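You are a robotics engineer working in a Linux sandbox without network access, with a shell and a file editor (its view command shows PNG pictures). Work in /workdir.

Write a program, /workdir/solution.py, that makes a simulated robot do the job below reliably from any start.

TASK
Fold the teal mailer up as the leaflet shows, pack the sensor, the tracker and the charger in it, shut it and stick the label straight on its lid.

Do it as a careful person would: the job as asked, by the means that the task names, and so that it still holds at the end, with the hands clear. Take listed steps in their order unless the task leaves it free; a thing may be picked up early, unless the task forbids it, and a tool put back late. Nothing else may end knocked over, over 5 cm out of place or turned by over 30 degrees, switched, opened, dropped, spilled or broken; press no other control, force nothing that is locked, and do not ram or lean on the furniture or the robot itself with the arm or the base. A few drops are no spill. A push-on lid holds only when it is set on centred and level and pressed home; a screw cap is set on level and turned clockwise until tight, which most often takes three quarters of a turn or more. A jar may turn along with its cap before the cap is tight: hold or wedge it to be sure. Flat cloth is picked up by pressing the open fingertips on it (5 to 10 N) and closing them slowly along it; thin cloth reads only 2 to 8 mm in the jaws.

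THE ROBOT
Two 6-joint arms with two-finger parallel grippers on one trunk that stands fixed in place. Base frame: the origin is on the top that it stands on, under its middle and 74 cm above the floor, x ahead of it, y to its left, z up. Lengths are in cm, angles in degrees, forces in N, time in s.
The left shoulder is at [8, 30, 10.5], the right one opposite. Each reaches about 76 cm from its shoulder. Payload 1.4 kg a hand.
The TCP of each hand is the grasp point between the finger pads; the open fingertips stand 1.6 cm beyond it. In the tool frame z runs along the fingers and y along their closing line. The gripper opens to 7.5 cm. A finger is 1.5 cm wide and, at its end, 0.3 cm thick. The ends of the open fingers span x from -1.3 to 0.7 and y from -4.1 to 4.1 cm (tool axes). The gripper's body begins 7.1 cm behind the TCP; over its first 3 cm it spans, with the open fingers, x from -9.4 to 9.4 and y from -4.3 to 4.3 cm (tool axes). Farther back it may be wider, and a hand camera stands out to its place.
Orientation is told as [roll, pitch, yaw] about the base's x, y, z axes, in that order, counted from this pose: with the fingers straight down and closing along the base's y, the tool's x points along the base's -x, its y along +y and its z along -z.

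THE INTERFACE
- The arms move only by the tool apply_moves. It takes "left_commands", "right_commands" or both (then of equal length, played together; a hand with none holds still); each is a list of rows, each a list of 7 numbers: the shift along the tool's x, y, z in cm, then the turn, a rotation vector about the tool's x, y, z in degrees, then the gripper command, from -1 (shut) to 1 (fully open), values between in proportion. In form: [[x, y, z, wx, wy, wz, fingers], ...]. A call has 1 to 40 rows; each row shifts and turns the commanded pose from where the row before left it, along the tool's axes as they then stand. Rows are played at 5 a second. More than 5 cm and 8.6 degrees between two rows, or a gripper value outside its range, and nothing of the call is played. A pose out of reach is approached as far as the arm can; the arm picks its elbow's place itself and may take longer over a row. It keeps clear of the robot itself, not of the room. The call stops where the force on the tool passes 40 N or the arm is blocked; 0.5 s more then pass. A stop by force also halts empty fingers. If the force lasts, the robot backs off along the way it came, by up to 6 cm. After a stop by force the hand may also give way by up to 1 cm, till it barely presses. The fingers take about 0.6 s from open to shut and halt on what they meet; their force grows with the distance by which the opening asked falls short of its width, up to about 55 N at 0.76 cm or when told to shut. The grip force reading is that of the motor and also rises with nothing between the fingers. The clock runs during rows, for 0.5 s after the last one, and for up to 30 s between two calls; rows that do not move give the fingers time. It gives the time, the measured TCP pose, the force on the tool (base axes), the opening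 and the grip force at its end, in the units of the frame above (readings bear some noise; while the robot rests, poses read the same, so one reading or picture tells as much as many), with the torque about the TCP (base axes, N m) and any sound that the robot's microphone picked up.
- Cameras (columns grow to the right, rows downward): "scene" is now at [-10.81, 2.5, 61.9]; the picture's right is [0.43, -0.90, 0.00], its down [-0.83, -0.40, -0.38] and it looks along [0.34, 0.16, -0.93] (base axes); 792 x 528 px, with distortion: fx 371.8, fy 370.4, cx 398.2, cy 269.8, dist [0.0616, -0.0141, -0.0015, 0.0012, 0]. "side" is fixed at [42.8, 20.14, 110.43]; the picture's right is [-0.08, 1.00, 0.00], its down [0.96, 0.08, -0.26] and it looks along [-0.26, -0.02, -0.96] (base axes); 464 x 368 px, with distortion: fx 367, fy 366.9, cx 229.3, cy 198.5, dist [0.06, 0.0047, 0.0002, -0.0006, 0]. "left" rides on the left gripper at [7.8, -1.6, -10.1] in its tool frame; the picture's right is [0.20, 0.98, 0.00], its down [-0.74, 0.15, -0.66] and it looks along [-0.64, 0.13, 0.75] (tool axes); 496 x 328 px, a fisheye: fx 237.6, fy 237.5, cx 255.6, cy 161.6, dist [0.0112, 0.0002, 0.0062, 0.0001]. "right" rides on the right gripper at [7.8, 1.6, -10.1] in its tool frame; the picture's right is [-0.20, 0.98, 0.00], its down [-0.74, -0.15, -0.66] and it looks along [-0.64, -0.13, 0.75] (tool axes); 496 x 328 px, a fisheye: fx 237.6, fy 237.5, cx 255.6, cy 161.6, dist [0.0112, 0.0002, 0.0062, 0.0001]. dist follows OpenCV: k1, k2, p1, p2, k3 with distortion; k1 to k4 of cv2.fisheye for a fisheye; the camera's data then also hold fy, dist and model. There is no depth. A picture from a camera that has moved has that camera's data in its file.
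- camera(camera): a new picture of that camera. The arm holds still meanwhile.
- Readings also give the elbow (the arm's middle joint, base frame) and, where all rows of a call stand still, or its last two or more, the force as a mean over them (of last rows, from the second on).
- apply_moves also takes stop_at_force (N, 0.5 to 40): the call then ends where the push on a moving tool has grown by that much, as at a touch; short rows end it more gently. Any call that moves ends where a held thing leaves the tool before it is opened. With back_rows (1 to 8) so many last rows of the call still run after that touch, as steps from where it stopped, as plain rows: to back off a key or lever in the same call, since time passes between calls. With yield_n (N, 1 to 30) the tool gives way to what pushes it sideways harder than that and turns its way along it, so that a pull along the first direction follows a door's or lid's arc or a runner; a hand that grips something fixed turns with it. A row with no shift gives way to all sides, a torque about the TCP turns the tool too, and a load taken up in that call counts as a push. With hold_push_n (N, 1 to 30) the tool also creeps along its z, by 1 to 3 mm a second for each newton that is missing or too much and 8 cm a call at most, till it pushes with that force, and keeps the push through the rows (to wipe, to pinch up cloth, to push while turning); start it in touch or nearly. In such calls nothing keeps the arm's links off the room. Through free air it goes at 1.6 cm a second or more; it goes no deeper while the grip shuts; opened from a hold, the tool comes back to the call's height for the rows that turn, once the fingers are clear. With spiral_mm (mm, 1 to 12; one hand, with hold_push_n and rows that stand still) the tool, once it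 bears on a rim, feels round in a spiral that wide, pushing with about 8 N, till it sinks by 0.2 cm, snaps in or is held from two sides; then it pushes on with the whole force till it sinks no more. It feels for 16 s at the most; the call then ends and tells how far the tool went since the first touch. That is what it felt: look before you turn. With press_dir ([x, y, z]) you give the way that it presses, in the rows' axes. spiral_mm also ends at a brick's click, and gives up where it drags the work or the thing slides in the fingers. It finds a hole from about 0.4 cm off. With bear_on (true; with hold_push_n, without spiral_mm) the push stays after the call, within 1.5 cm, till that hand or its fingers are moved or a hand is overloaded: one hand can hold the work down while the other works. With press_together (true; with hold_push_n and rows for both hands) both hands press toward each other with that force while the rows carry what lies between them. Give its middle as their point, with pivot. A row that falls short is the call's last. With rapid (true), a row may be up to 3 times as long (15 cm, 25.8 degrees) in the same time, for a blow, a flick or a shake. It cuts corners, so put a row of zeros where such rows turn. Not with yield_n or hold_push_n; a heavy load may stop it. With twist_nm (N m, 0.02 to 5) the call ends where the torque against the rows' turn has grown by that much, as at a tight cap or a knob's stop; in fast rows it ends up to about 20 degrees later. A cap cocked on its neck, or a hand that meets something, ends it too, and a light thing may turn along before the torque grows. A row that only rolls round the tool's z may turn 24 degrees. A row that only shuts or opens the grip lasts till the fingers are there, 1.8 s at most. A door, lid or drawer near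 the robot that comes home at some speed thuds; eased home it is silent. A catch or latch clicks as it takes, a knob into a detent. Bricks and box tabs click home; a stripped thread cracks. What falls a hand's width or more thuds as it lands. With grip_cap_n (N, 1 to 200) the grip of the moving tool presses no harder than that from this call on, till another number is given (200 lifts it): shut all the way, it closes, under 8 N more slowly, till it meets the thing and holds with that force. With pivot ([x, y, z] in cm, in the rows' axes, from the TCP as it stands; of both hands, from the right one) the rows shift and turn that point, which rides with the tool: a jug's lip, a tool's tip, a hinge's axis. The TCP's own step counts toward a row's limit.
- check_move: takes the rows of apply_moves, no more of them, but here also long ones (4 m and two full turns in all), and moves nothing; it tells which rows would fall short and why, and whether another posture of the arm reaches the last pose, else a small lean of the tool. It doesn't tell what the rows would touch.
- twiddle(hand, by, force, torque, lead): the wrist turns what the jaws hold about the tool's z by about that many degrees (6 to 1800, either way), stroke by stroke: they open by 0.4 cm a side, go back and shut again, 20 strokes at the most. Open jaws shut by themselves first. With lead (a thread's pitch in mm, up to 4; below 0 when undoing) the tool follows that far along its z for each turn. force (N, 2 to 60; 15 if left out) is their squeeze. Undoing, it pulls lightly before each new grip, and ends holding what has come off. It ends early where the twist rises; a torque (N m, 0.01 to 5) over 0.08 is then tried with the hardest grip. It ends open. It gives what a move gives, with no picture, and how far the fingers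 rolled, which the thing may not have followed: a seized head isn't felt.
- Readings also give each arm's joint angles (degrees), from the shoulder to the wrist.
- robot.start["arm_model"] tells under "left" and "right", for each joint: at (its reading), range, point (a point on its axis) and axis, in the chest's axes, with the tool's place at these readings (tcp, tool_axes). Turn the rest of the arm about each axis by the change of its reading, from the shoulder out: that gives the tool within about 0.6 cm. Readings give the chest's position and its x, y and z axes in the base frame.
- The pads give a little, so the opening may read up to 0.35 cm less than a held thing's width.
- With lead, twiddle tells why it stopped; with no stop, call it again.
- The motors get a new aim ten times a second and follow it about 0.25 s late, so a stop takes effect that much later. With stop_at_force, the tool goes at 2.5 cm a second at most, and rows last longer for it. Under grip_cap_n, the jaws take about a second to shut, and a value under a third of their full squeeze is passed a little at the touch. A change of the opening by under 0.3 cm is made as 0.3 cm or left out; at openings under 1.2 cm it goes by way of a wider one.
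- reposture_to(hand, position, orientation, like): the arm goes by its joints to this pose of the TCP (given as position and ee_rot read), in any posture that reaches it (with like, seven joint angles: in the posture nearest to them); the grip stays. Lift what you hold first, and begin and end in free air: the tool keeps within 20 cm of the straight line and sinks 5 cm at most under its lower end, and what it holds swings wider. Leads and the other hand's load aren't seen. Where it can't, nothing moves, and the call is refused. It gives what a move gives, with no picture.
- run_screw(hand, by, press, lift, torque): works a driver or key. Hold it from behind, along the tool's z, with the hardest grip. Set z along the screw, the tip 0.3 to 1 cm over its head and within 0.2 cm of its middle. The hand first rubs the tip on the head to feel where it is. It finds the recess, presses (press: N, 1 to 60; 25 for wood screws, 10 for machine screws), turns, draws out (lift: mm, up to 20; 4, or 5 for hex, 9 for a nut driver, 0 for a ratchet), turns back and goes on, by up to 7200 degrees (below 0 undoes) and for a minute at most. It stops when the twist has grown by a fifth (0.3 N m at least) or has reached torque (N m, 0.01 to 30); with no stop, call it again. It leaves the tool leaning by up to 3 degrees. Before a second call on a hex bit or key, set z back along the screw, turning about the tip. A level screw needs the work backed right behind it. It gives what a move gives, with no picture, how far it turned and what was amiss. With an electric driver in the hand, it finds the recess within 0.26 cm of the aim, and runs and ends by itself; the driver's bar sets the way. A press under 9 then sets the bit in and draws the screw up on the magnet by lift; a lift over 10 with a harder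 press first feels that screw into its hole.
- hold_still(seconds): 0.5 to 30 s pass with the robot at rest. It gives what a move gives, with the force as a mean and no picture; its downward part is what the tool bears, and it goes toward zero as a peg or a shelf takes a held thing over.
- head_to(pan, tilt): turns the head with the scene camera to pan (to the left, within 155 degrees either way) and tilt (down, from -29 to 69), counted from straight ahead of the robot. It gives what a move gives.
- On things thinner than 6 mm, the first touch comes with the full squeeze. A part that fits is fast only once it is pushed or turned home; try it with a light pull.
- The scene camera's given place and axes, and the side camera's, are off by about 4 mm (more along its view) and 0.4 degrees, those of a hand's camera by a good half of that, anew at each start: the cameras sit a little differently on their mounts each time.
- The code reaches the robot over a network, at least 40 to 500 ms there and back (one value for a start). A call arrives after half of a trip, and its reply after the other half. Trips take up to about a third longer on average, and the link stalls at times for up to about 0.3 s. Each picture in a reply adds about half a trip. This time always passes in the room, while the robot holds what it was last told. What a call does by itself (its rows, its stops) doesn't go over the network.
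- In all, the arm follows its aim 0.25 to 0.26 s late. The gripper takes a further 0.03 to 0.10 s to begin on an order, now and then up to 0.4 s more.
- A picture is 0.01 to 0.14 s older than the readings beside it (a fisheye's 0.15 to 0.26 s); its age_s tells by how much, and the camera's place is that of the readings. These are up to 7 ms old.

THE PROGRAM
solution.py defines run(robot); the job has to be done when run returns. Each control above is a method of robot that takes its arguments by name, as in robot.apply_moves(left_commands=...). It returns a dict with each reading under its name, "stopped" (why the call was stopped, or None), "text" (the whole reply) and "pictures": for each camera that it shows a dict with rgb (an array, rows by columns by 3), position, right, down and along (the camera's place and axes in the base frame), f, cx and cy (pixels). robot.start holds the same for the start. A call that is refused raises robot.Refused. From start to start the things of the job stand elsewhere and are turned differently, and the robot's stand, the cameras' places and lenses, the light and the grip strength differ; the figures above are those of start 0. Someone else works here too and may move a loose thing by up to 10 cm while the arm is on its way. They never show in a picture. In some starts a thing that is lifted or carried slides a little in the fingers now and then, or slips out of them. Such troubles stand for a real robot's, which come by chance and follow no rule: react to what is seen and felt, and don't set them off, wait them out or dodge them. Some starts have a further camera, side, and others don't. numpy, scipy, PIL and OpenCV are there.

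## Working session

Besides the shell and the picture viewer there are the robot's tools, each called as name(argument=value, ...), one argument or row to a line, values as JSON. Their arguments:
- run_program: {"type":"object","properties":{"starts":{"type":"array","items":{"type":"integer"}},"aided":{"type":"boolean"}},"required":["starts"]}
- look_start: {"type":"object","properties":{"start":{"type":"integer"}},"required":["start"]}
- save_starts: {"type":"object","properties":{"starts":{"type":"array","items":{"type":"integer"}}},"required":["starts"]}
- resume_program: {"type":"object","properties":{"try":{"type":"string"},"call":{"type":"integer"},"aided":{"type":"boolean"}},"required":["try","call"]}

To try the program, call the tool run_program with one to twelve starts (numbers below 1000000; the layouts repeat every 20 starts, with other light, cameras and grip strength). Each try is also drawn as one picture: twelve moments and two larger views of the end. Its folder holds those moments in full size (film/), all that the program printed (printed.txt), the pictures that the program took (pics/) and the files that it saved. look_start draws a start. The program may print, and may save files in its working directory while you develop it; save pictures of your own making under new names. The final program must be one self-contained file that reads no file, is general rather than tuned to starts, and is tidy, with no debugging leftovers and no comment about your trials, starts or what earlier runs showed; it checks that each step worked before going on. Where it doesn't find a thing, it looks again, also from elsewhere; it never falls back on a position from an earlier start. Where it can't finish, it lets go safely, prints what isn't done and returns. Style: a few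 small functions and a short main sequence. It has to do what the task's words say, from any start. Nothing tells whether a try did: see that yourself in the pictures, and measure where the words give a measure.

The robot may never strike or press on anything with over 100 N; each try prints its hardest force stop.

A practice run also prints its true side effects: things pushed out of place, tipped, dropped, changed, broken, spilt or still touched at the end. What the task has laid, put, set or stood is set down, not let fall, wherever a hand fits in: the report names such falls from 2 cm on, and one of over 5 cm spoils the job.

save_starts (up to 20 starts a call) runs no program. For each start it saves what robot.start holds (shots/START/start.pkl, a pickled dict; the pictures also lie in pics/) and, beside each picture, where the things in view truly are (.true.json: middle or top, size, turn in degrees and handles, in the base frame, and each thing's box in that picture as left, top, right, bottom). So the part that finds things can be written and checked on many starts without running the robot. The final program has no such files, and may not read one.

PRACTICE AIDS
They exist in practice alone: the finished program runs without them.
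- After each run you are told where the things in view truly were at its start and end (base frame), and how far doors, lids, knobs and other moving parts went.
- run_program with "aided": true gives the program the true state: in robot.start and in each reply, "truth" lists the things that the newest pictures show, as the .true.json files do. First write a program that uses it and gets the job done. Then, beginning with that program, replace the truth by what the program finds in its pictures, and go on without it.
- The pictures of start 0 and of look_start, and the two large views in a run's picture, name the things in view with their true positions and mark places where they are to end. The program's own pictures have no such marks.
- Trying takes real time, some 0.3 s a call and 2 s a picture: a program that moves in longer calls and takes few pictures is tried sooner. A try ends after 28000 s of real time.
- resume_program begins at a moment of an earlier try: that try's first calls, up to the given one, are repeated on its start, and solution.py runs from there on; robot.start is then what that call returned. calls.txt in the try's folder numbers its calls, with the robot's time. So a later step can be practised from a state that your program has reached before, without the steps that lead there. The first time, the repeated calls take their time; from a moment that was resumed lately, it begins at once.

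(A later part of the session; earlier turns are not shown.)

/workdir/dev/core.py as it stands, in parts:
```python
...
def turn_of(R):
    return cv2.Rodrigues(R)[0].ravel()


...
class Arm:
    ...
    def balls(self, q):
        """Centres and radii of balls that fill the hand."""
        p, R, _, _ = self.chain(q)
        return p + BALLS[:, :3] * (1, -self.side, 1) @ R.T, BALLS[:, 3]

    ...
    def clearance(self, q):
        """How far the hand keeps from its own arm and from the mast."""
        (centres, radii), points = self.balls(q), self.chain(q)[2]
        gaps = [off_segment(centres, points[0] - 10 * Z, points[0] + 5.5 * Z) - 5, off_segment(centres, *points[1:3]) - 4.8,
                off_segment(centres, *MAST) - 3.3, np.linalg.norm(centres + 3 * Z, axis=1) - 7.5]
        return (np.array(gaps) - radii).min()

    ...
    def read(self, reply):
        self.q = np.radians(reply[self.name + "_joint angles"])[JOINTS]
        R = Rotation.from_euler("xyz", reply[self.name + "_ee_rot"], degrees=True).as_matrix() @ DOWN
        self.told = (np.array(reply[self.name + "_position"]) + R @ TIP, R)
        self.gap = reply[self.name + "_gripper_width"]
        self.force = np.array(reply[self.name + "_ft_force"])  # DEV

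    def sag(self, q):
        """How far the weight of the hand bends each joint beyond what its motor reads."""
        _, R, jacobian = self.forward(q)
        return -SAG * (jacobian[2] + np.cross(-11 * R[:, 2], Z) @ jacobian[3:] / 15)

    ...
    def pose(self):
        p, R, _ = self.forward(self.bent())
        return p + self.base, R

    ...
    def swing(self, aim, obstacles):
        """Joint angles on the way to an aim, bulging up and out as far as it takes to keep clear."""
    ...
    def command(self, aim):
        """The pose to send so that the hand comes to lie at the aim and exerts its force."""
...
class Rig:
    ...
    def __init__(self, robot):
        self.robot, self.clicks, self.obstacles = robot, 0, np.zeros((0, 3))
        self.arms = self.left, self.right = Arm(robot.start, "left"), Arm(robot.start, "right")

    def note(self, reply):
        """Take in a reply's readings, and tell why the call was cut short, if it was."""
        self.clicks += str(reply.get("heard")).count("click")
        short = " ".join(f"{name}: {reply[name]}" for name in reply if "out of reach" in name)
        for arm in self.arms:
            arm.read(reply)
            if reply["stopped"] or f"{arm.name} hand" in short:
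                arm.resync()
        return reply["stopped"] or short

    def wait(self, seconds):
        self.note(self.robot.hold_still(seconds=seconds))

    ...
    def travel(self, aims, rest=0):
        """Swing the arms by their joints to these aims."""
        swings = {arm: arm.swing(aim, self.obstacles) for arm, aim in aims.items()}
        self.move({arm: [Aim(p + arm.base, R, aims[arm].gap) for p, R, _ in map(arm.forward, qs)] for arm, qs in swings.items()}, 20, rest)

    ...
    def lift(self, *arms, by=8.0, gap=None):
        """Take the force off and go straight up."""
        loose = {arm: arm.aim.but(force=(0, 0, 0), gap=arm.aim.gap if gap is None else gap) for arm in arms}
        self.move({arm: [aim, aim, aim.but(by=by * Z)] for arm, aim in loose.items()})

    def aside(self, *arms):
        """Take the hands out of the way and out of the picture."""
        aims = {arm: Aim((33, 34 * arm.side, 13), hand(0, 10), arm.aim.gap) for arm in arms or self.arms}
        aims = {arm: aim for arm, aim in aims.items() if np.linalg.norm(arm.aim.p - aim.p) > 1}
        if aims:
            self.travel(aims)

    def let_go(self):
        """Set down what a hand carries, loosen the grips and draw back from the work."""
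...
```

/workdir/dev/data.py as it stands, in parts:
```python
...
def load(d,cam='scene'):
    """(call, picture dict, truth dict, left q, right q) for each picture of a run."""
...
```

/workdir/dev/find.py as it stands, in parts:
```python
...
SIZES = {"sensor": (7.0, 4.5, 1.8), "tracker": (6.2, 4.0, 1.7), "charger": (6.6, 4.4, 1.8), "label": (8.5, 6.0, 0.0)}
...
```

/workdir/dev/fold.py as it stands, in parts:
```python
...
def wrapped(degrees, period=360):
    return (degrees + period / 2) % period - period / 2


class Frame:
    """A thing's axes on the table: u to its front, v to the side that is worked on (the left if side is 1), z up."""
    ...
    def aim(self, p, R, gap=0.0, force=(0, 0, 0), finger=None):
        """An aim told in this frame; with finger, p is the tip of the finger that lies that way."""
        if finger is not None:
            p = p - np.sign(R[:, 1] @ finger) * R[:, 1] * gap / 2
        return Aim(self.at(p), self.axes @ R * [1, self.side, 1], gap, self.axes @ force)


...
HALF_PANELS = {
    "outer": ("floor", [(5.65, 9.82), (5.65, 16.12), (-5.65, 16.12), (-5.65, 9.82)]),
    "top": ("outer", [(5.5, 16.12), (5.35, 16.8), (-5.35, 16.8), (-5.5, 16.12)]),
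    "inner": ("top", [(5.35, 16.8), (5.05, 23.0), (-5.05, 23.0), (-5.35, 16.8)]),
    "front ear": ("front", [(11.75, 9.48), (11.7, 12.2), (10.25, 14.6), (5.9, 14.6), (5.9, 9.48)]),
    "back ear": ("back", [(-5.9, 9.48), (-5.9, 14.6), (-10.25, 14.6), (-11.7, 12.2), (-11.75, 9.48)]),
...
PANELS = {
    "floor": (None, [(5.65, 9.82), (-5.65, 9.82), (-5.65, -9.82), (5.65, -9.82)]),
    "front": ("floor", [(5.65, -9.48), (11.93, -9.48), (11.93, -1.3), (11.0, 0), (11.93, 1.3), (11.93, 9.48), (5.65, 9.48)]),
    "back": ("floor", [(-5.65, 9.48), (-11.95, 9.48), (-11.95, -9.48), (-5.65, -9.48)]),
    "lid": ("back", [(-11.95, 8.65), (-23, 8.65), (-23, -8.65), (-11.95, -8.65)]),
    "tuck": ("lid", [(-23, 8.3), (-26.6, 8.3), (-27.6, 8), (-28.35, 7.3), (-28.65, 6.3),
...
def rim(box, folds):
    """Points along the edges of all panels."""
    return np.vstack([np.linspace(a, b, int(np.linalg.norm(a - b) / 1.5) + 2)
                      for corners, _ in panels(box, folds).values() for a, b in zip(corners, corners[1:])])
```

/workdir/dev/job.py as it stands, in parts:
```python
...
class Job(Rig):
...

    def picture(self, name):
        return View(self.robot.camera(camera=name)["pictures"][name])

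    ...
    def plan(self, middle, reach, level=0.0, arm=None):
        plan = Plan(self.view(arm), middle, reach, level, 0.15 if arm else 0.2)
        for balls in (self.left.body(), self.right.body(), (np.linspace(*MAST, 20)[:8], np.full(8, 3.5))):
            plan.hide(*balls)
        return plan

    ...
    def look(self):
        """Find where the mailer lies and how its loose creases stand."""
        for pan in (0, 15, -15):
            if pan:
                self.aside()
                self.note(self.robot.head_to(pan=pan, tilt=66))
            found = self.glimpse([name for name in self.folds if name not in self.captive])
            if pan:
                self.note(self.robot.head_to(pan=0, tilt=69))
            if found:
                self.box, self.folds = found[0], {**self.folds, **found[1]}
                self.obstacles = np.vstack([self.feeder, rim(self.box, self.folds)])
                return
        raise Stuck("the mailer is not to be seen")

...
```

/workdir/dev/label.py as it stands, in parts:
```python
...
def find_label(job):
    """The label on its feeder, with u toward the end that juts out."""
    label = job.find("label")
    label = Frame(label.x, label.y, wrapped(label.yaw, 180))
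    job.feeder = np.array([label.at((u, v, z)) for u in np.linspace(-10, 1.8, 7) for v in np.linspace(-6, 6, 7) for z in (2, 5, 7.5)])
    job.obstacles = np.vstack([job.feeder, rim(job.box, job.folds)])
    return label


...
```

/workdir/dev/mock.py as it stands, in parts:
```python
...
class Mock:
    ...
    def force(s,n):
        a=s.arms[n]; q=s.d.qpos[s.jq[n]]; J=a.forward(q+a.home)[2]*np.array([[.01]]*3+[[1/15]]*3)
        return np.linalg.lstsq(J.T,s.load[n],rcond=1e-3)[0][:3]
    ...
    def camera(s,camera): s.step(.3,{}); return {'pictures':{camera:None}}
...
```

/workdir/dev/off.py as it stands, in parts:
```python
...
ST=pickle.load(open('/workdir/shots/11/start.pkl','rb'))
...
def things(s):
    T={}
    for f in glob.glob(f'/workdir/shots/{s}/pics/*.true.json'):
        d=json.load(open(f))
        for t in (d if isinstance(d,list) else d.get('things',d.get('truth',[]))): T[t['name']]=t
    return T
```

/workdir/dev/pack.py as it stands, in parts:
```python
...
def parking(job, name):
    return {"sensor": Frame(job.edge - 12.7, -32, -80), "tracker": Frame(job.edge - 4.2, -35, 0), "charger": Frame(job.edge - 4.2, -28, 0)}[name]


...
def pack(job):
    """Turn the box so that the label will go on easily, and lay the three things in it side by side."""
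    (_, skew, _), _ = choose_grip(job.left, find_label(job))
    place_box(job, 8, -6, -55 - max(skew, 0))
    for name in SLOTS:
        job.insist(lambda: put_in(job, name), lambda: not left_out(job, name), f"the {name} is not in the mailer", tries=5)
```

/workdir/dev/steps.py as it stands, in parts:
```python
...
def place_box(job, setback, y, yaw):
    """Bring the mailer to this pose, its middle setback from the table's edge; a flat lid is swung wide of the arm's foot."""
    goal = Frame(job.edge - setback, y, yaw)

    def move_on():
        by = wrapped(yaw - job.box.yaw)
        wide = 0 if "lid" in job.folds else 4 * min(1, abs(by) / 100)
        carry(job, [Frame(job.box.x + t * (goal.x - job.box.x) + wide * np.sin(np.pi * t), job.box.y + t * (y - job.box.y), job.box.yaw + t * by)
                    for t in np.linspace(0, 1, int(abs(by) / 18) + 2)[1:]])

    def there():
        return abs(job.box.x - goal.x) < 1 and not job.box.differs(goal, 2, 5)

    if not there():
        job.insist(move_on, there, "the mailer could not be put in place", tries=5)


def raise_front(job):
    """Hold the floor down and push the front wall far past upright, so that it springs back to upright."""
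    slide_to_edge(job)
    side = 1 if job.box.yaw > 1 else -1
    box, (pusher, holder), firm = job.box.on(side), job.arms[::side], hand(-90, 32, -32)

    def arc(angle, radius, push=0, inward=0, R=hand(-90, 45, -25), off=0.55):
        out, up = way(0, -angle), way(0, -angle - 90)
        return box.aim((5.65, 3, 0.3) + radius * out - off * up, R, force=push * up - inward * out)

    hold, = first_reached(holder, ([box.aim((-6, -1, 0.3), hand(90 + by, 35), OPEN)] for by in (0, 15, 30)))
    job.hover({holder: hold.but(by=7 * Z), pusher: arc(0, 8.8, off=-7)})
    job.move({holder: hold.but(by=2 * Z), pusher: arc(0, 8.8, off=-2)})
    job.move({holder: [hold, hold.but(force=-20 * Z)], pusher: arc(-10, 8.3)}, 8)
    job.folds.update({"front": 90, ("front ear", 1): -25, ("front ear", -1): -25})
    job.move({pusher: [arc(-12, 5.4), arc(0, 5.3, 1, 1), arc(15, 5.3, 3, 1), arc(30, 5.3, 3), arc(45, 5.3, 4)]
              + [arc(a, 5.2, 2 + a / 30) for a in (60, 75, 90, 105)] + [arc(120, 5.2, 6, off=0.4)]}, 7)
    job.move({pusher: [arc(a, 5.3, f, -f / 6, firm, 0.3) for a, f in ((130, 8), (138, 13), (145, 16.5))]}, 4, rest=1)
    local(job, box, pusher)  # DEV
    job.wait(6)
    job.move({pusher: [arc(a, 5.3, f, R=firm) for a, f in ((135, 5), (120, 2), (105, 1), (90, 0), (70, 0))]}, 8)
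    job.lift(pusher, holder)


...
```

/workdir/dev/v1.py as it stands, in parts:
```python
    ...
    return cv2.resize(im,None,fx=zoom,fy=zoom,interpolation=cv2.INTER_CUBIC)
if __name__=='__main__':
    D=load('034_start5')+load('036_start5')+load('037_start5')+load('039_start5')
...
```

```bash
cd /workdir/dev; cat harness.py build.sh pr.sh kinjob.py t30.py fd.py; cat old/exp.py
```

```text
import os, pickle, time
np.set_printoptions(precision=2, suppress=True, linewidth=220)
TRUE = {}
import builtins
def print(*a, **k):
    with open('log.txt', 'a') as f: builtins.print(*a, **k, file=f)


USUAL = ('text', 'clock', 'chest position', 'chest axes', 'head pan, tilt', 'pictures', 'truth')


class Counting:
    """Dev only: counts the calls, and keeps the truth and readings beside each picture."""
    def __init__(s, robot, n=0): s.robot, s.n, s.start, s.Refused, s.log, s.last = robot, n, robot.start, robot.Refused, [], robot.start
    def __getattr__(s, name):
        def call(**k):
            s.n += 1
            r = getattr(s.robot, name)(**k)
            if 'truth' in r: TRUE.update({t['name']: t for t in r['truth']})
            if name == 'camera':
                s.log.append((s.n, k['camera'], r.get('truth'), s.last.get('left_joint angles'), s.last.get('right_joint angles')))
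            elif name != 'check_move':
                s.last = r
                odd = [f'{k[:26]}: {str(v)[:70]}' for k, v in r.items() if k not in USUAL and not k.startswith(('left_', 'right_')) and 'allow' not in k and not k.startswith('stopped in') and v]
                if odd: print('     !', s.n, r['clock'], *odd)
            return r
        return call


def show(rig, *arms, tag=''):
    for a in arms:
        p, R = a.pose()
        print(rig.robot.n, rig.reply['clock'], tag, a.name[0], 'aim', a.aim.p.round(1), 'err', (p - a.aim.p).round(1), np.degrees(turn_of(R @ a.aim.R.T)).round(), 'F', a.force.round(), 'w', a.gap)


def local(rig, box, *arms):
    for a in arms:
        at = lambda p: (box.axes.T @ (p - box.at((0, 0, 0)))).round(1)
        p, R = a.pose()
        print(rig.robot.n, rig.reply['clock'], a.name[0], 'aim', at(a.aim.p), 'is', at(p), 'rot', round(np.degrees(np.linalg.norm(turn_of(R @ a.aim.R.T)))), 'F', (box.axes.T @ a.force).round(), 'w', a.gap)


SHORT = {'right': '+', 'left': '-', 'wall top': 'top', 'wall': '', 'flap': '', 'front ear': 'fe', 'back ear': 'be', 'lid wing': 'wing', ' ': ''}
def truth(rig, tag='', cameras=('side',)):
    seen = {}
    if not getattr(rig, 'has_side', False): cameras = ('scene',)
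    for c in cameras:
        if c != 'side' or getattr(rig, 'has_side', False):
            rig.picture(c); seen.update({t['name']: t for t in rig.shot.get('truth', [])})
    out = []
    for n, t in seen.items():
        if n == 'teal mailer': out.insert(0, f"box {t['centre']} {t['yaw'] - 90:.0f} tilt {t['tilt']}")
        elif getattr(rig, 'only', None) and not any(w in n for w in rig.only): continue
        elif n.startswith('teal') and abs(t.get('now', 0)) > 1.5:
            n = n[12:]
            for a, b in SHORT.items(): n = n.replace(a, b)
            out.append(f"{n} {t['now']:.0f}")
    print('  T', rig.robot.n, tag, *sorted(out, key=lambda s: not s.startswith('box')), sep=' ')


def mark(start):
    return (start['clock'], tuple(start['left_joint angles']), tuple(start['right_joint angles']))


def run(robot):
    state = None
    if robot.start['clock'] > 0:
        import glob
        for path in sorted(glob.glob('/workdir/runs/*/ck_*.mark'), reverse=True):
            if open(path).read() == repr(mark(robot.start)):
                state = pickle.load(open(path[:-5] + '.pkl', 'rb')); print('resumed', path); break
    if state is None:
        robot = Counting(robot); job = Job(robot); done = 0
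        job.has_side = 'side' in robot.start['pictures']
    else:
        done, n, fields, arms = state
        robot = Counting(robot, n); job = Job.__new__(Job); job.__dict__.update(thaw(fields, job)); job.robot = robot
        job.left.side, job.right.side = 1, -1; TRUE.update(job.__dict__.pop('TRUE', {}))
    try:
        for k, step in list(enumerate(STEPS))[done:LAST]:
            t0 = time.process_time()
            step(job)
            job.take(robot.hold_still(seconds=0.5))
            pickle.dump((k + 1, robot.n, freeze({'TRUE': TRUE, **{a: b for a, b in job.__dict__.items() if a not in ('robot', 'shot')}}), None), open(f'ck_{k + 1}.pkl', 'wb'))
            open(f'ck_{k + 1}.mark', 'w').write(repr(mark(job.reply)))
            print(f'== {k + 1} {getattr(step, "__name__", "")} call {robot.n} t {job.reply["clock"]} cpu {time.process_time() - t0:.0f}')
    except Stuck as why:
        print('STUCK', why)
    finally:
        pickle.dump(robot.log, open('log.pkl', 'wb'))


def freeze(x):
    if isinstance(x, dict): return {k: freeze(v) for k, v in x.items()}
    if isinstance(x, (list, tuple)): return type(x)(freeze(v) for v in x)
    if type(x).__name__ in globals() and hasattr(x, '__dict__'): return {'__class__': type(x).__name__, **freeze(x.__dict__)}
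    return x


def thaw(x, job):
    if isinstance(x, dict):
        x = {k: thaw(v, job) for k, v in x.items()}
        if '__class__' in x:
            c = globals()[x.pop('__class__')]; o = c.__new__(c); o.__dict__.update(x); return o
        return x
    if isinstance(x, (list, tuple)): return type(x)(thaw(v, job) for v in x)
    return x
#!/bin/bash
cd /workdir/dev; cat core.py see.py fold.py $(ls find.py 2>/dev/null) steps.py lid.py pack.py label.py harness.py exp.py | grep -v '^from \(core\|see\|fold\|steps\|lid\|find\|pack\|label\) ' > ../solution.py; python3 -c "import sys; sys.path.insert(0,'..'); import solution"
#!/bin/bash
for f in /workdir/runs/$1_start*/log.txt; do echo "## $f"; tail -n ${2:-60} $f | cut -c1-220; done
"""Kinematics-only stand-in: reports reach, joint margins and clearances of a step."""
from off import *
import steps, lid, pack, label, builtins
class Fake:
    start=ST; n=0
    def hold_still(s,**k): return None
    def head_to(s,**k): return None
class KJ(steps.Base):
    edge=34; hold=4; lid_flat=False; walled=True
    def __init__(s,box,folds=None,things=None):
        super().__init__(Fake()); s.box=box; s.folds=folds or {}; s.things=things or {}; s.reset(); s.aside(s.left,s.right); s.reset(); s.reply={'left_gripper_force':0,'right_gripper_force':0}
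    def reset(s): s.w={}; s.t=0
    def take(s,r): return None
    def look(s): s.obstacles=rim(s.box,s.folds); return s.box
    def opened(s): return 90-s.folds.get('lid',-45)
    def find(s,name,arm=None): return s.things[name]
    def note(s,k,v):
        if v<s.w.get(k,(1e9,))[0]: s.w[k]=(v,s.t)
    def play(s,ticks,**o):
        for tick in ticks:
            s.t+=1
            for arm,aim in tick.items():
                arm.command(aim); arm.q=arm.goal-arm.zero-arm.sag(arm.goal); arm.gap=max(aim.gap,4); n=arm.name[0]
                d=np.degrees(arm.goal); lim=np.degrees(arm.limits); m=np.minimum(d-lim[:,0],lim[:,1]-d)
                s.note(n+'miss',-arm.miss); s.note(n+'clr',arm.clearance(arm.goal))
                for j in range(6): s.note(f'{n}J{j+1}',m[j])
                c,r=arm.balls(arm.goal); B=[0,1,2,3,4,7,8,9,10,11,12]; s.note(n+'z',(c[B,2]-r[B]).min())
                if len(s.obstacles): s.note(n+'ob',(np.linalg.norm(c[B,None]-s.obstacles,axis=2)-r[B,None]).min())
            (c,r),(c2,r2)=s.left.balls(s.left.goal),s.right.balls(s.right.goal); B=[0,1,2,3,4,7,8,9,10,11,12]
            s.note('arms',(np.linalg.norm(c[B,None]-c2[B],axis=2)-r[B,None]-r2[B]).min())
        return len(ticks),None
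    def report(s,tag=''):
        lim={'miss':-.15,'clr':1.5,'z':0.5,'ob':0.5,'rms':5}
        print(tag,s.t,*[f'{k}={v:.1f}@{t}' for k,(v,t) in s.w.items() if v<lim.get(k[1:],8)]); s.reset()
for m in (steps,lid,pack,label): m.truth=m.show=m.local=m.print=lambda *a,**k:None; m.TRUE={}
BOXED={'front':90,'back':90,'lid':-40,**{(n,s):90 for n in HALF_PANELS for s in (1,-1)},'tuck':75}
from kinjob import *
import label as lb
from t26 import LAB
lb.seen=lambda *a,**k:None
spots={"sensor": Frame(21.3,-32,100), "tracker": Frame(29.8,-35,0), "charger": Frame(29.8,-28,0)}
for pose in ((26,-6,-85),):
    j=KJ(Frame(*pose),BOXED,spots); print(pose)
    pack.pack(j); j.report('pack')
    lid.shut(j); j.report('shut')
for pose in ((26,-6,-55),):
    j=KJ(Frame(*pose),BOXED,spots); print(pose)
    pack.pack(j); j.report('pack')
    lid.shut(j); j.report('shut')
    for s,l in enumerate(LAB):
        sk=lb.choose_grip(L,Frame(*l))[0][1]; j=KJ(Frame(pose[0],pose[1],pose[2]-max(sk,0)),{**BOXED,'lid':90,'tuck':90})
        lb.TRUE={'label':{'centre':l,'yaw':l[2]+90}}
        try:
            print(s,lb.choose_grip(L,Frame(*l))[0],end=' ')
            lb.take_label(j); j.report('take')
            lb.stick_label(j); j.report('      stick')
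        except Stuck as e: print(e)
"""Dataset of scene pictures with accumulated truth."""
import sys
import pickle,glob,re,time
from data import *; from find import *
from off import L,R
NAMES = {'outer': 'outer wall', 'top': 'wall top', 'inner': 'inner wall', 'wing': 'lid wing', 'front': 'front wall', 'back': 'back wall', 'tuck': 'tuck flap'}
def true_name(k): return 'teal mailer ' + (NAMES.get(k, k) if isinstance(k, str) else ('right ' if k[1] > 0 else 'left ') + NAMES.get(k[0], k[0]))
def true_folds(T): return {k: T[true_name(k)]['now'] for k in PANELS if true_name(k) in T}
def chain(runs,cam='scene'):
    """runs: [(name, upto call)]"""
    T={}; out=[]
    fit=np.array(re.search(r'\[(.*?)\]',open(f'/workdir/runs/{runs[0][0]}/log.txt').read())[1].split(),float)
    for name,upto in runs:
        pics={d[0]:d for d in load(name,cam)}
        for n,c,t,ql,qr in pickle.load(open(f'/workdir/runs/{name}/log.pkl','rb')):
            if n>upto: break
            T={**T,**{x['name']:x for x in t or []}}
            if c==cam and n in pics:
                v=View(pics[n][1])
                if cam=='scene': v.place,v.axes=shifted(v.place,v.axes,fit[3:9])
                out.append((name,n,v,T,ql,qr))
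    return out
def plan_of(v,at,reach,ql,qr,**k):
    p=Plan(v,at,reach,**k)
    for a,q in ((L,ql),(R,qr)):
        a.q=np.radians(q)[JOINTS]; p.hide(*a.body())
    p.hide(np.linspace(*MAST,20)[:8],np.full(8,3.5))
    return p
def pose_of(T): t=T['teal mailer']; return np.array([*t['centre'][:2],(t['yaw']-90+180)%360-180])
MAIN=[('034_start5',129),('036_start5',336),('037_start5',358),('039_start5',999)]
short=lambda k:k[:5] if isinstance(k,str) else k[0].replace(' ear','E')[:6]+'+-'[k[1]<0]
def thaw(x, job):
    if isinstance(x, dict):
        x = {k: thaw(v, job) for k, v in x.items()}
        if '__class__' in x:
            c = globals()[x.pop('__class__')]; o = c.__new__(c); o.__dict__.update(x); return o
        return x
    if isinstance(x, (list, tuple)): return type(x)(thaw(v, job) for v in x)
    return x

NAMES = {'outer': 'outer wall', 'top': 'wall top', 'inner': 'inner wall', 'wing': 'lid wing', 'front': 'front wall', 'back': 'back wall', 'tuck': 'tuck flap'}
def true_name(k): return 'teal mailer ' + (NAMES.get(k, k) if isinstance(k, str) else ('right ' if k[1] > 0 else 'left ') + NAMES.get(k[0], k[0]))
def true_folds(T): return {k: T[true_name(k)]['now'] for k in PANELS if true_name(k) in T}


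class Job(Base):
    edge = 34.0
    hold = 4
    def look(s):
        truth(s, cameras=('side', 'scene')); t = TRUE['teal mailer']
        s.only = ('lid', 'tuck', 'front wall') if s.walled else None
        s.box = Frame(*t['centre'][:2], (t['yaw'] - 90 + 180) % 360 - 180)
        s.folds = true_folds(TRUE); s.obstacles = rim(s.box, s.folds)
        return s.box
    def opened(s): return 90 - TRUE.get('teal mailer lid', {'now': -44})['now']
    def find(s, name, arm=None):
        s.picture(arm.name if arm else 'scene')
        if name not in [t['name'] for t in s.shot['truth']]: print('  not in view', name, arm and arm.name)
        t = TRUE[name]
        return Frame(*t['centre'][:2], t['yaw'] % 180)


STEPS = [survey, clear_table, drag, raise_front, turn_round, raise_back, ears(1), ears(-1), side(1), side(-1), wing(-1), wing(1), fold_tuck, across, pack, shut, take_label, stick_label]; LAST = 18
STEPS = [survey, take_label]; LAST = 2
```

```bash
cd /workdir/dev; cat > harness.py <<'EOF'

import os, pickle, time, builtins, traceback
np.set_printoptions(precision=2, suppress=True, linewidth=220)
TRUE = {}
def print(*a, **k):
    with open('log.txt', 'a') as f: builtins.print(*a, **k, file=f)


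USUAL = ('text', 'clock', 'chest position', 'chest axes', 'head pan, tilt', 'pictures', 'truth')


class Counting:
    """Dev only: counts the calls, and keeps the truth and readings beside each picture."""
    def __init__(s, robot, n=0): s.robot, s.n, s.start, s.Refused, s.log, s.last, s.shot = robot, n, robot.start, robot.Refused, [], robot.start, {}
    def __getattr__(s, name):
        def call(**k):
            s.n += 1
            r = getattr(s.robot, name)(**k)
            if 'truth' in r: TRUE.update({t['name']: t for t in r['truth']})
            if name == 'camera':
                s.shot = {t['name']: t for t in r.get('truth', [])}
                s.log.append((s.n, k['camera'], r.get('truth'), s.last.get('left_joint angles'), s.last.get('right_joint angles')))
            elif name != 'check_move':
                s.last = r
                odd = [f'{k[:26]}: {str(v)[:90]}' for k, v in r.items() if k not in USUAL and not k.startswith(('left_', 'right_')) and 'allow' not in k and not k.startswith('stopped in') and v]
                if odd: print('     !', s.n, r['clock'], *odd)
            return r
        return call


def show(job, *arms, tag=''):
    for a in arms:
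        p, R = a.pose()
        print('   ', job.robot.n, job.robot.last['clock'], tag, a.name[0], 'aim', a.aim.p.round(1), 'err', (p - a.aim.p).round(1), np.degrees(turn_of(R @ a.aim.R.T)).round(), 'F', a.force.round(), 'w', a.gap)


def local(job, box, *arms):
    for a in arms:
        at = lambda p: box.local(p).round(1)
        p, R = a.pose()
        print('   ', job.robot.n, job.robot.last['clock'], a.name[0], 'aim', at(a.aim.p), 'is', at(p), 'rot', round(np.degrees(np.linalg.norm(turn_of(R @ a.aim.R.T)))), 'F', (box.axes.T @ a.force).round(), 'w', a.gap)


NAMES = {'outer': 'outer wall', 'top': 'wall top', 'inner': 'inner wall', 'wing': 'lid wing', 'front': 'front wall', 'back': 'back wall', 'tuck': 'tuck flap'}
def true_name(k): return 'teal mailer ' + (NAMES.get(k, k) if isinstance(k, str) else ('right ' if k[1] > 0 else 'left ') + NAMES.get(k[0], k[0]))
def true_folds(T): return {k: T[true_name(k)]['now'] for k in PANELS if true_name(k) in T}
def short(k): return k[:5] if isinstance(k, str) else k[0].replace('front ear', 'fe').replace('back ear', 'be') + '+-'[k[1] < 0]
def true_box(): t = TRUE['teal mailer']; return np.array([*t['centre'][:2], wrapped(t['yaw'] - 90)])


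def truth(job, tag=''):
    if not TRUE: return
    job.robot.camera(camera='side' if job.has_side else 'scene')
    t = job.robot.shot.get('teal mailer')
    print('    T', job.robot.n, tag, t and f"box {true_box().round(1)} z {t['centre'][2]} tilt {t['tilt']}",
          *[f'{short(k)} {v:.0f}' for k, v in true_folds(job.robot.shot).items() if abs(v) > 1.5 and (k not in job.captive or abs(v - 90) > 6)])


def compare(job, found, plan, loose):
    out = ['  L' if loose else '  l', job.robot.n, job.robot.last['clock'], getattr(plan, 'dbg', [None])[0]]
    if found:
        x = np.array([found[0].x, found[0].y, found[0].yaw]); out.append(x.round(1))
    if 'teal mailer' in TRUE:
        T, now, t = true_folds(TRUE), true_folds(job.robot.shot), true_box()
        out += ['err', np.r_[x[:2] - t[:2], wrapped(x[2] - t[2])].round(1)] if found else ['NOT FOUND', t]
        if TRUE['teal mailer']['tilt'] > 2: out.append(f"tilt {TRUE['teal mailer']['tilt']}")
        if found and loose:
            out += [f"{short(k)} {found[1][k]:.0f}/{T.get(k, np.nan):.0f}{'' if k in now else '?'}" for k in loose]
            out += [f"({short(k)} {job.folds.get(k, 0):.0f}/{v:.0f})" for k, v in now.items() if k not in loose and abs(v - job.folds.get(k, 0)) > 6]
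    elif found: out += [f"{short(k)} {found[1][k]:.0f}" for k in loose]
    print(*out)
    if hasattr(plan, 'dbg'):
        cv2.imwrite(f'fit_{job.robot.n:04}.jpg', np.hstack([plan.rgb[..., ::-1], np.dstack([plan.heed * 60, plan.dbg[1] * 255, plan.dbg[2] * 255])]).clip(0, 255).astype(np.uint8))


def compare_thing(job, name, thing, arm):
    out = ['  F', job.robot.n, name, arm.name if arm else 'scene', thing and np.array([thing.x, thing.y, thing.yaw]).round(1)]
    if name in TRUE:
        t = TRUE[name]; yaw = t['yaw'] - 90 * (name == 'label')
        out += ['err', np.r_[thing.x - t['centre'][0], thing.y - t['centre'][1], wrapped(thing.yaw - yaw, 180)].round(1)] if thing else ['true', t['centre'], yaw]
        out += [f"z {t['centre'][2]} tilt {t.get('tilt')}", '' if name in job.robot.shot else 'STALE']
    print(*out)


def compare_held(job, plan, shown):
    out = ['  H', job.robot.n, plan.dbg[0].round(1), round(float(plan.dbg[1]), 1), 'shown', round(shown.yaw)]
    if 'label' in TRUE:
        t = TRUE['label']; out += ['true', (shown.axes.T @ (np.array(t['centre']) - job.left.pose()[0])).round(1), round(wrapped(t['yaw'] - 90 - shown.yaw, 180)), t.get('tilt')]
    print(*out)
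    cv2.imwrite(f'fit_{job.robot.n:04}.jpg', np.hstack([plan.rgb[..., ::-1], np.dstack([plan.heed * 60, plan.dbg[2] * 255, plan.dbg[3] * 255])]).clip(0, 255).astype(np.uint8))


Job.compare, Job.compare_thing, Job.compare_held = compare, compare_thing, compare_held
Job.depth = Job.k = Job.skip = Job.step = 0


def mark(start):
    return (start['clock'], tuple(start['left_joint angles']), tuple(start['right_joint angles']))


class Enough(Exception): pass


def checkpoint(job, step, k, tag):
    job.wait(0.5)
    name = f'ck_{step}_{k}'
    pickle.dump((step, k, job.robot.n, freeze({'TRUE': TRUE, **{a: b for a, b in job.__dict__.items() if a not in ('robot', 'arms')}})), open(name + '.pkl', 'wb'))
    open(name + '.mark', 'w').write(repr(mark(job.robot.last)))
    print(f'== {step}.{k} {tag} call {job.robot.n} t {job.robot.last["clock"]} cpu {time.process_time():.0f}')
    pickle.dump(job.robot.log, open('log.pkl', 'wb'))
    if (step, k) >= LAST: raise Enough


plain_insist = Job.insist
def insist(job, act, done, failure, tries=3):
    top = job.depth == 0 and 'put in place' not in failure
    if top:
        job.k += 1
        if job.k <= job.skip: return
    job.depth += 1
    count = [0]
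    def counted():
        count[0] += 1
        if count[0] > 1: print('  AGAIN', count[0], failure)
        act()
    try: plain_insist(job, counted, done, failure, tries)
    finally: job.depth -= 1
    if top: checkpoint(job, job.step, job.k, failure[:30])
Job.insist = insist


def run(robot):
    state = None
    if robot.start['clock'] > 0:
        import glob
        for path in sorted(glob.glob('/workdir/runs/*/ck_*.mark'), reverse=True):
            if open(path).read() == repr(mark(robot.start)):
                state = pickle.load(open(path[:-5] + '.pkl', 'rb')); print('resumed', path); break
    if state is None:
        robot = Counting(robot); job = Job(robot); done = skip = 0
        job.has_side = 'side' in robot.start['pictures']
    else:
        done, skip, n, fields = state
        robot = Counting(robot, n); job = Job.__new__(Job); job.__dict__.update(thaw(fields)); job.robot = robot
        job.arms = job.left, job.right; TRUE.update(job.__dict__.pop('TRUE', {}))
    try:
        for k, (step, _) in list(enumerate(STEPS))[done:]:
            job.step, job.k, job.depth, job.skip = k, 0, 0, skip if k == done else 0
            step(job)
            if job.k == 0 or k == len(STEPS) - 1: checkpoint(job, k + 1, 0, step.__name__)
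        print('ALL DONE')
    except Enough:
        pass
    except (Stuck, robot.Refused) as why:
        print('STUCK', repr(why), job.robot.n)
        with suppress(Stuck, robot.Refused):
            job.let_go()
            job.aside()
    except Exception:
        print('CRASH', traceback.format_exc())
    finally:
        pickle.dump(robot.log, open('log.pkl', 'wb'))


def freeze(x):
    if isinstance(x, dict): return {k: freeze(v) for k, v in x.items()}
    if isinstance(x, (list, tuple)): return type(x)(freeze(v) for v in x)
    if type(x).__name__ in globals() and hasattr(x, '__dict__'): return {'__class__': type(x).__name__, **freeze(x.__dict__)}
    return x


def thaw(x):
    if isinstance(x, dict):
        x = {k: thaw(v) for k, v in x.items()}
        if '__class__' in x:
            c = globals()[x.pop('__class__')]; o = c.__new__(c); o.__dict__.update(x); return o
        return x
    if isinstance(x, (list, tuple)): return type(x)(thaw(v) for v in x)
    return x


LAST = (99, 0)
EOF
cat > build.sh <<'EOF'
#!/bin/bash
# build.sh [final | extra python line]
cd /workdir/dev
python3 - "$@" <<'PY'
import re, sys
mods = 'core see fold find job steps lid pack label main'.split()
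parts = [re.sub(r'^from (%s) import \*\n' % '|'.join(mods), '', open(m + '.py').read(), flags=re.M) for m in mods]
arg = sys.argv[1] if len(sys.argv) > 1 else ''
if arg == 'final':
    parts = [''.join(l for l in p.splitlines(True) if not l.rstrip().endswith('# DEV')) for p in parts]
    text = '\n\n\n'.join(p.strip('\n') for p in parts) + '\n'
else:
    text = '\n\n\n'.join(p.strip('\n') for p in parts) + '\n' + open('harness.py').read() + arg + '\n'
open('../solution.py', 'w').write(text)
PY
cd ..; python3 -B -c "import solution"; wc -l solution.py
EOF
chmod +x build.sh; ./build.sh final; ./build.sh; cat off.py; sed -n 1,12p t26.py; ls ../shots | head -30
```

```text
1393 solution.py
1605 solution.py
import pickle,sys,json,glob
sys.path.insert(0,'/workdir/dev')
from core import *
from fold import *
np.set_printoptions(precision=2,suppress=True,linewidth=200)
ST=pickle.load(open('/workdir/shots/11/start.pkl','rb'))
L,R=Arm(ST,'left'),Arm(ST,'right')
def ik(arm,aim):
    q,e=arm.posture(aim); return np.degrees(q).round().astype(int),round(e,2)
def things(s):
    T={}
    for f in glob.glob(f'/workdir/shots/{s}/pics/*.true.json'):
        d=json.load(open(f))
        for t in (d if isinstance(d,list) else d.get('things',d.get('truth',[]))): T[t['name']]=t
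    return T
from off import *
import itertools
LAB=[(*things(s)['label']['centre'][:2],things(s)['label']['yaw']-90) for s in range(20)]
def grip(lab,bend,skew,cam,depth=1.4,v=0):
    R=turn(Y,-bend)@pointing(way(180+skew,0),cam*way(90+skew,0))
    return lab.aim((4.25-depth,v,7.5),R)
def marg(arm,aims):
    m=99;q=None
    for a in aims:
        q,e=arm.posture(a) if q is None else arm.inverse(a.p,a.R,q,1)
        if e>.1: return -1
        d=np.degrees(q); lim=np.degrees(arm.limits)
0
1
10
11
12
13
14
15
16
17
18
19
2
3
4
5
6
7
8
9
```

```bash
cd /workdir/dev; cat > kinjob.py <<'EOF'
"""Kinematics-only stand-in: reports reach, joint margins and clearances of a step."""
from off import *
import core, job as jb, steps, lid, pack, label, main, builtins
from find import SIZES
class Fake:
    start=ST; n=0
class KJ(jb.Job):
    def __init__(s,box,folds=None,things=None):
        super().__init__(Fake()); s.edge=34; s.box=box; s.folds=dict(folds or {}); s.things=things or {}; s.reset(); s.aside(); s.reset(); s.look()
    def reset(s): s.w={}; s.t=0
    def wait(s,t): s.t+=int(5*t)
    def look(s): s.obstacles=np.vstack([s.feeder,rim(s.box,s.folds)])
    def glimpse(s,loose): return s.box,{}
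    def find(s,name): return s.things[name]
    def plan(s,*a,**k):
        class P:
            def hide_dark(s): pass
        return P()
    def compare_thing(s,*a): pass
    def compare_held(s,*a): pass
    def mark(s,k,v):
        if v<s.w.get(k,(1e9,))[0]: s.w[k]=(v,s.t)
    def play(s,ticks,**o):
        for tick in ticks:
            s.t+=1
            for arm,aim in tick.items():
                arm.worst=0; arm.command(aim); arm.q=arm.goal-arm.zero-arm.sag(arm.goal); arm.gap=max(aim.gap,4); n=arm.name[0]
                d=np.degrees(arm.goal); lim=np.degrees(arm.limits); m=np.minimum(d-lim[:,0],lim[:,1]-d)
                s.mark(n+'miss',-arm.worst); s.mark(n+'clr',arm.clearance(arm.goal))
                for j in range(6): s.mark(f'{n}J{j+1}',m[j])
                c,r=arm.balls(arm.goal); B=[0,1,2,3,4,7,8,9,10,11,12]; s.mark(n+'z',(c[B,2]-r[B]).min())
                if len(s.obstacles): s.mark(n+'ob',(np.linalg.norm(c[B,None]-s.obstacles,axis=2)-r[B,None]).min())
            (c,r),(c2,r2)=s.left.balls(s.left.goal),s.right.balls(s.right.goal); B=[0,1,2,3,4,7,8,9,10,11,12]
            s.mark('arms',(np.linalg.norm(c[B,None]-c2[B],axis=2)-r[B,None]-r2[B]).min())
        s.clicks=2
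        return len(ticks),None
    def report(s,tag=''):
        lim={'miss':-.15,'clr':1.0,'z':0.3,'ob':0.0,'rms':4}
        print(tag,s.t,*[f'{k}={v:.1f}@{t}' for k,(v,t) in s.w.items() if v<lim.get(k[1:],2.5)]); s.reset()
CUR=[None]
for m in (steps,lid,pack,label,jb): m.truth=m.show=m.local=lambda *a,**k:None
for m in (steps,label): m.print=lambda *a,**k:None
pack.choose_grip,pack.find_label=label.choose_grip,label.find_label
pack.find_thing=lambda name,plan:None
label.find_thing=lambda name,plan:CUR[0].box.__class__(*CUR[0].box.at((0,1.8,0))[:2],CUR[0].box.yaw)
label.find_held_label=lambda plan,tip,yaw,slope:(1.4,0,yaw)
_park=pack.park
def park(job,name): _park(job,name); job.things[name]=pack.parking(job,name)
pack.park=park
BOXED={'front':90,'back':90,'lid':-40,**{(n,s):90 for n in HALF_PANELS for s in (1,-1)},'tuck':75}
def layout(s):
    T=things(s); m=T['teal mailer']
    j=KJ(Frame(*m['centre'][:2],wrapped(m['yaw']-90)),{},{n:Frame(*T[n]['centre'][:2],T[n]['yaw']-90*(n=='label')) for n in SIZES}); CUR[0]=j
    return j
if __name__=='__main__':
    for s in map(int,sys.argv[1:]):
        j=layout(s); print('## layout',s)
        for step,_ in main.STEPS[1:]:
            try: step(j); j.report('  '+step.__name__)
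            except Stuck as e: print('  STUCK',step.__name__,e); break
EOF
time python3 kinjob.py 5 14
```

```text
## layout 5
  clear_table 332
  raise_walls 400 rmiss=-2.1@163 rJ4=1.5@157 rz=-0.1@102 arms=1.6@121 lmiss=-0.7@246 lJ4=1.5@246 lz=-2.5@289 lob=-0.5@316
  fold_ears 674 rob=-0.9@414 lob=-0.9@113
  roll_sides 267 rz=-2.5@173 lz=-2.5@40 arms=0.4@68
  fold_flaps 578 lmiss=-1.7@424 lJ4=1.5@423 lob=-0.3@351 arms=1.2@184 rmiss=-1.7@195 rJ4=1.5@194 rob=-1.1@263
  pack 403 rob=-0.2@251
  shut 145 lob=-1.4@32
  stick_label 309
## layout 14
  clear_table 309
  raise_walls 379 arms=1.6@100 lmiss=-2.9@142 lJ4=1.5@140 lz=-2.5@268 lob=-0.5@295
  fold_ears 674 rob=-0.9@414 lob=-0.9@113
  roll_sides 267 rz=-2.5@173 lz=-2.5@40 arms=0.4@68
  fold_flaps 578 lmiss=-1.7@424 lJ4=1.5@423 lob=-0.3@351 arms=1.2@184 rmiss=-1.7@195 rJ4=1.5@194 rob=-1.1@263
  pack 367 rob=-0.2@229
  shut 154 rclr=0.9@51 lob=-1.4@41
  stick_label 285 lclr=0.7@37 lob=-0.3@102 arms=3.3@134
real	0m28.064s
user	0m27.861s
sys	0m0.092s
```

```bash
cd /workdir/dev; export OMP_NUM_THREADS=1 OPENBLAS_NUM_THREADS=1; (python3 kinjob.py 0 1 2 3 4 6 7 8 9 > /tmp/k1.txt 2>&1 &  python3 kinjob.py 10 11 12 13 15 16 17 18 19 > /tmp/k2.txt 2>&1; wait); cat /tmp/k1.txt /tmp/k2.txt | grep -v 'fold_ears\|roll_sides\|fold_flaps\|shut 145\|pack [0-9]* rob=-0.2' | sed 's/lz=-2.5@[0-9]* lob=-0.5@[0-9]*//; s/arms=1.6@[0-9]*//; s/[lr]J4=1.5@[0-9]*//g' | tr -s ' ' | tr '\n' '|' | sed 's/##/\n/g'
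```

```text
 layout 0| clear_table 235| raise_walls 386 lmiss=-3.0@148 | stick_label 282|
 layout 1| clear_table 302 rmiss=-0.4@191 | raise_walls 466 lmiss=-1.8@161 | stick_label 294|
 layout 2| clear_table 265 rmiss=-0.4@146 rclr=0.3@253 | raise_walls 387 rz=-0.1@95 | stick_label 284|
 layout 3| clear_table 274| raise_walls 397 rmiss=-1.2@158 rz=-0.1@97 | stick_label 280 lclr=0.4@24 arms=4.0@130|
 layout 4| clear_table 276| raise_walls 393 rmiss=-1.0@154 rz=-0.1@93 | stick_label 289|
 layout 6| clear_table 282| raise_walls 462 lmiss=-2.1@165 | stick_label 309|
 layout 7| clear_table 303 rclr=0.3@291| raise_walls 396 rmiss=-1.5@159 rz=-0.1@98 lmiss=-0.7@242 | stick_label 315|
 layout 8| clear_table 286| raise_walls 378 lmiss=-3.5@151 | stick_label 289|
 layout 9| clear_table 306| raise_walls 468 lmiss=-1.9@163 | stick_label 303|
 layout 10| clear_table 286| raise_walls 383 lmiss=-3.4@156 | stick_label 289 lclr=0.5@27|
 layout 11| clear_table 257 rmiss=-0.4@169 | raise_walls 369 lmiss=-3.7@140 | stick_label 318|
 layout 12| clear_table 251 rmiss=-0.4@166 | raise_walls 460 lmiss=-1.4@163 | stick_label 284|
 layout 13| clear_table 293| raise_walls 394 lmiss=-3.1@156 | stick_label 293|
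 layout 15| clear_table 242| raise_walls 452 lmiss=-2.9@220 | stick_label 282 arms=4.0@132|
 layout 16| clear_table 312| raise_walls 391 rmiss=-1.4@152 rz=-0.1@91 | shut 154 rclr=0.9@51 lob=-1.4@41| stick_label 284 lclr=0.6@38 lob=-0.3@101 arms=3.3@133|
 layout 17| clear_table 269| raise_walls 386 lmiss=-3.0@148 | stick_label 291 lclr=0.7@25|
 layout 18| clear_table 288| raise_walls 460 lmiss=-1.4@163 | stick_label 288|
 layout 19| clear_table 290| raise_walls 381 rz=-0.1@90 | stick_label 286|
```

```bash
cd /workdir/dev; python3 - <<'EOF'
import re
def sub(f,a,b,n=1):
    s=open(f).read(); assert s.count(a)>=1,(f,a); open(f,'w').write(s.replace(a,b) if n==0 else s.replace(a,b,n))
sub('core.py',"self.robot, self.clicks, self.obstacles = robot, 0, np.zeros((0, 3))","self.robot, self.clicks = robot, 0")
sub('core.py',"arm.swing(aim, self.obstacles)","arm.swing(aim, self.obstacles())")
sub('core.py','''    def note(self, reply):''','''    def obstacles(self):
        """Points that a swinging hand keeps away from."""
        return np.zeros((0, 3))

    def note(self, reply):''')
sub('job.py',"                self.obstacles = np.vstack([self.feeder, rim(self.box, self.folds)])\n","")
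sub('job.py','''    def picture(self, name):''','''    def obstacles(self):
        return np.vstack([self.feeder, rim(self.box, self.folds)]) if self.box else self.feeder

    def picture(self, name):''')
sub('label.py',"    job.obstacles = np.vstack([job.feeder, rim(job.box, job.folds)])\n","")
sub('steps.py',"job.lift(pusher, holder)","job.lift(pusher, holder, by=6)")
sub('kinjob.py',"def look(s): s.obstacles=np.vstack([s.feeder,rim(s.box,s.folds)])","def look(s): pass")
sub('kinjob.py',"if len(s.obstacles): s.mark(n+'ob',(np.linalg.norm(c[B,None]-s.obstacles,axis=2)","if s.t%3==0: s.mark(n+'ob',(np.linalg.norm(c[B,None]-s.obstacles(),axis=2)")
EOF
cat > ed.py <<'EOF'
def sub(f,a,b,n=1):
    s=open(f).read(); assert s.count(a)>=1,(f,a); open(f,'w').write(s.replace(a,b) if n==0 else s.replace(a,b,n))
EOF
./build.sh
```

```text
1610 solution.py
```

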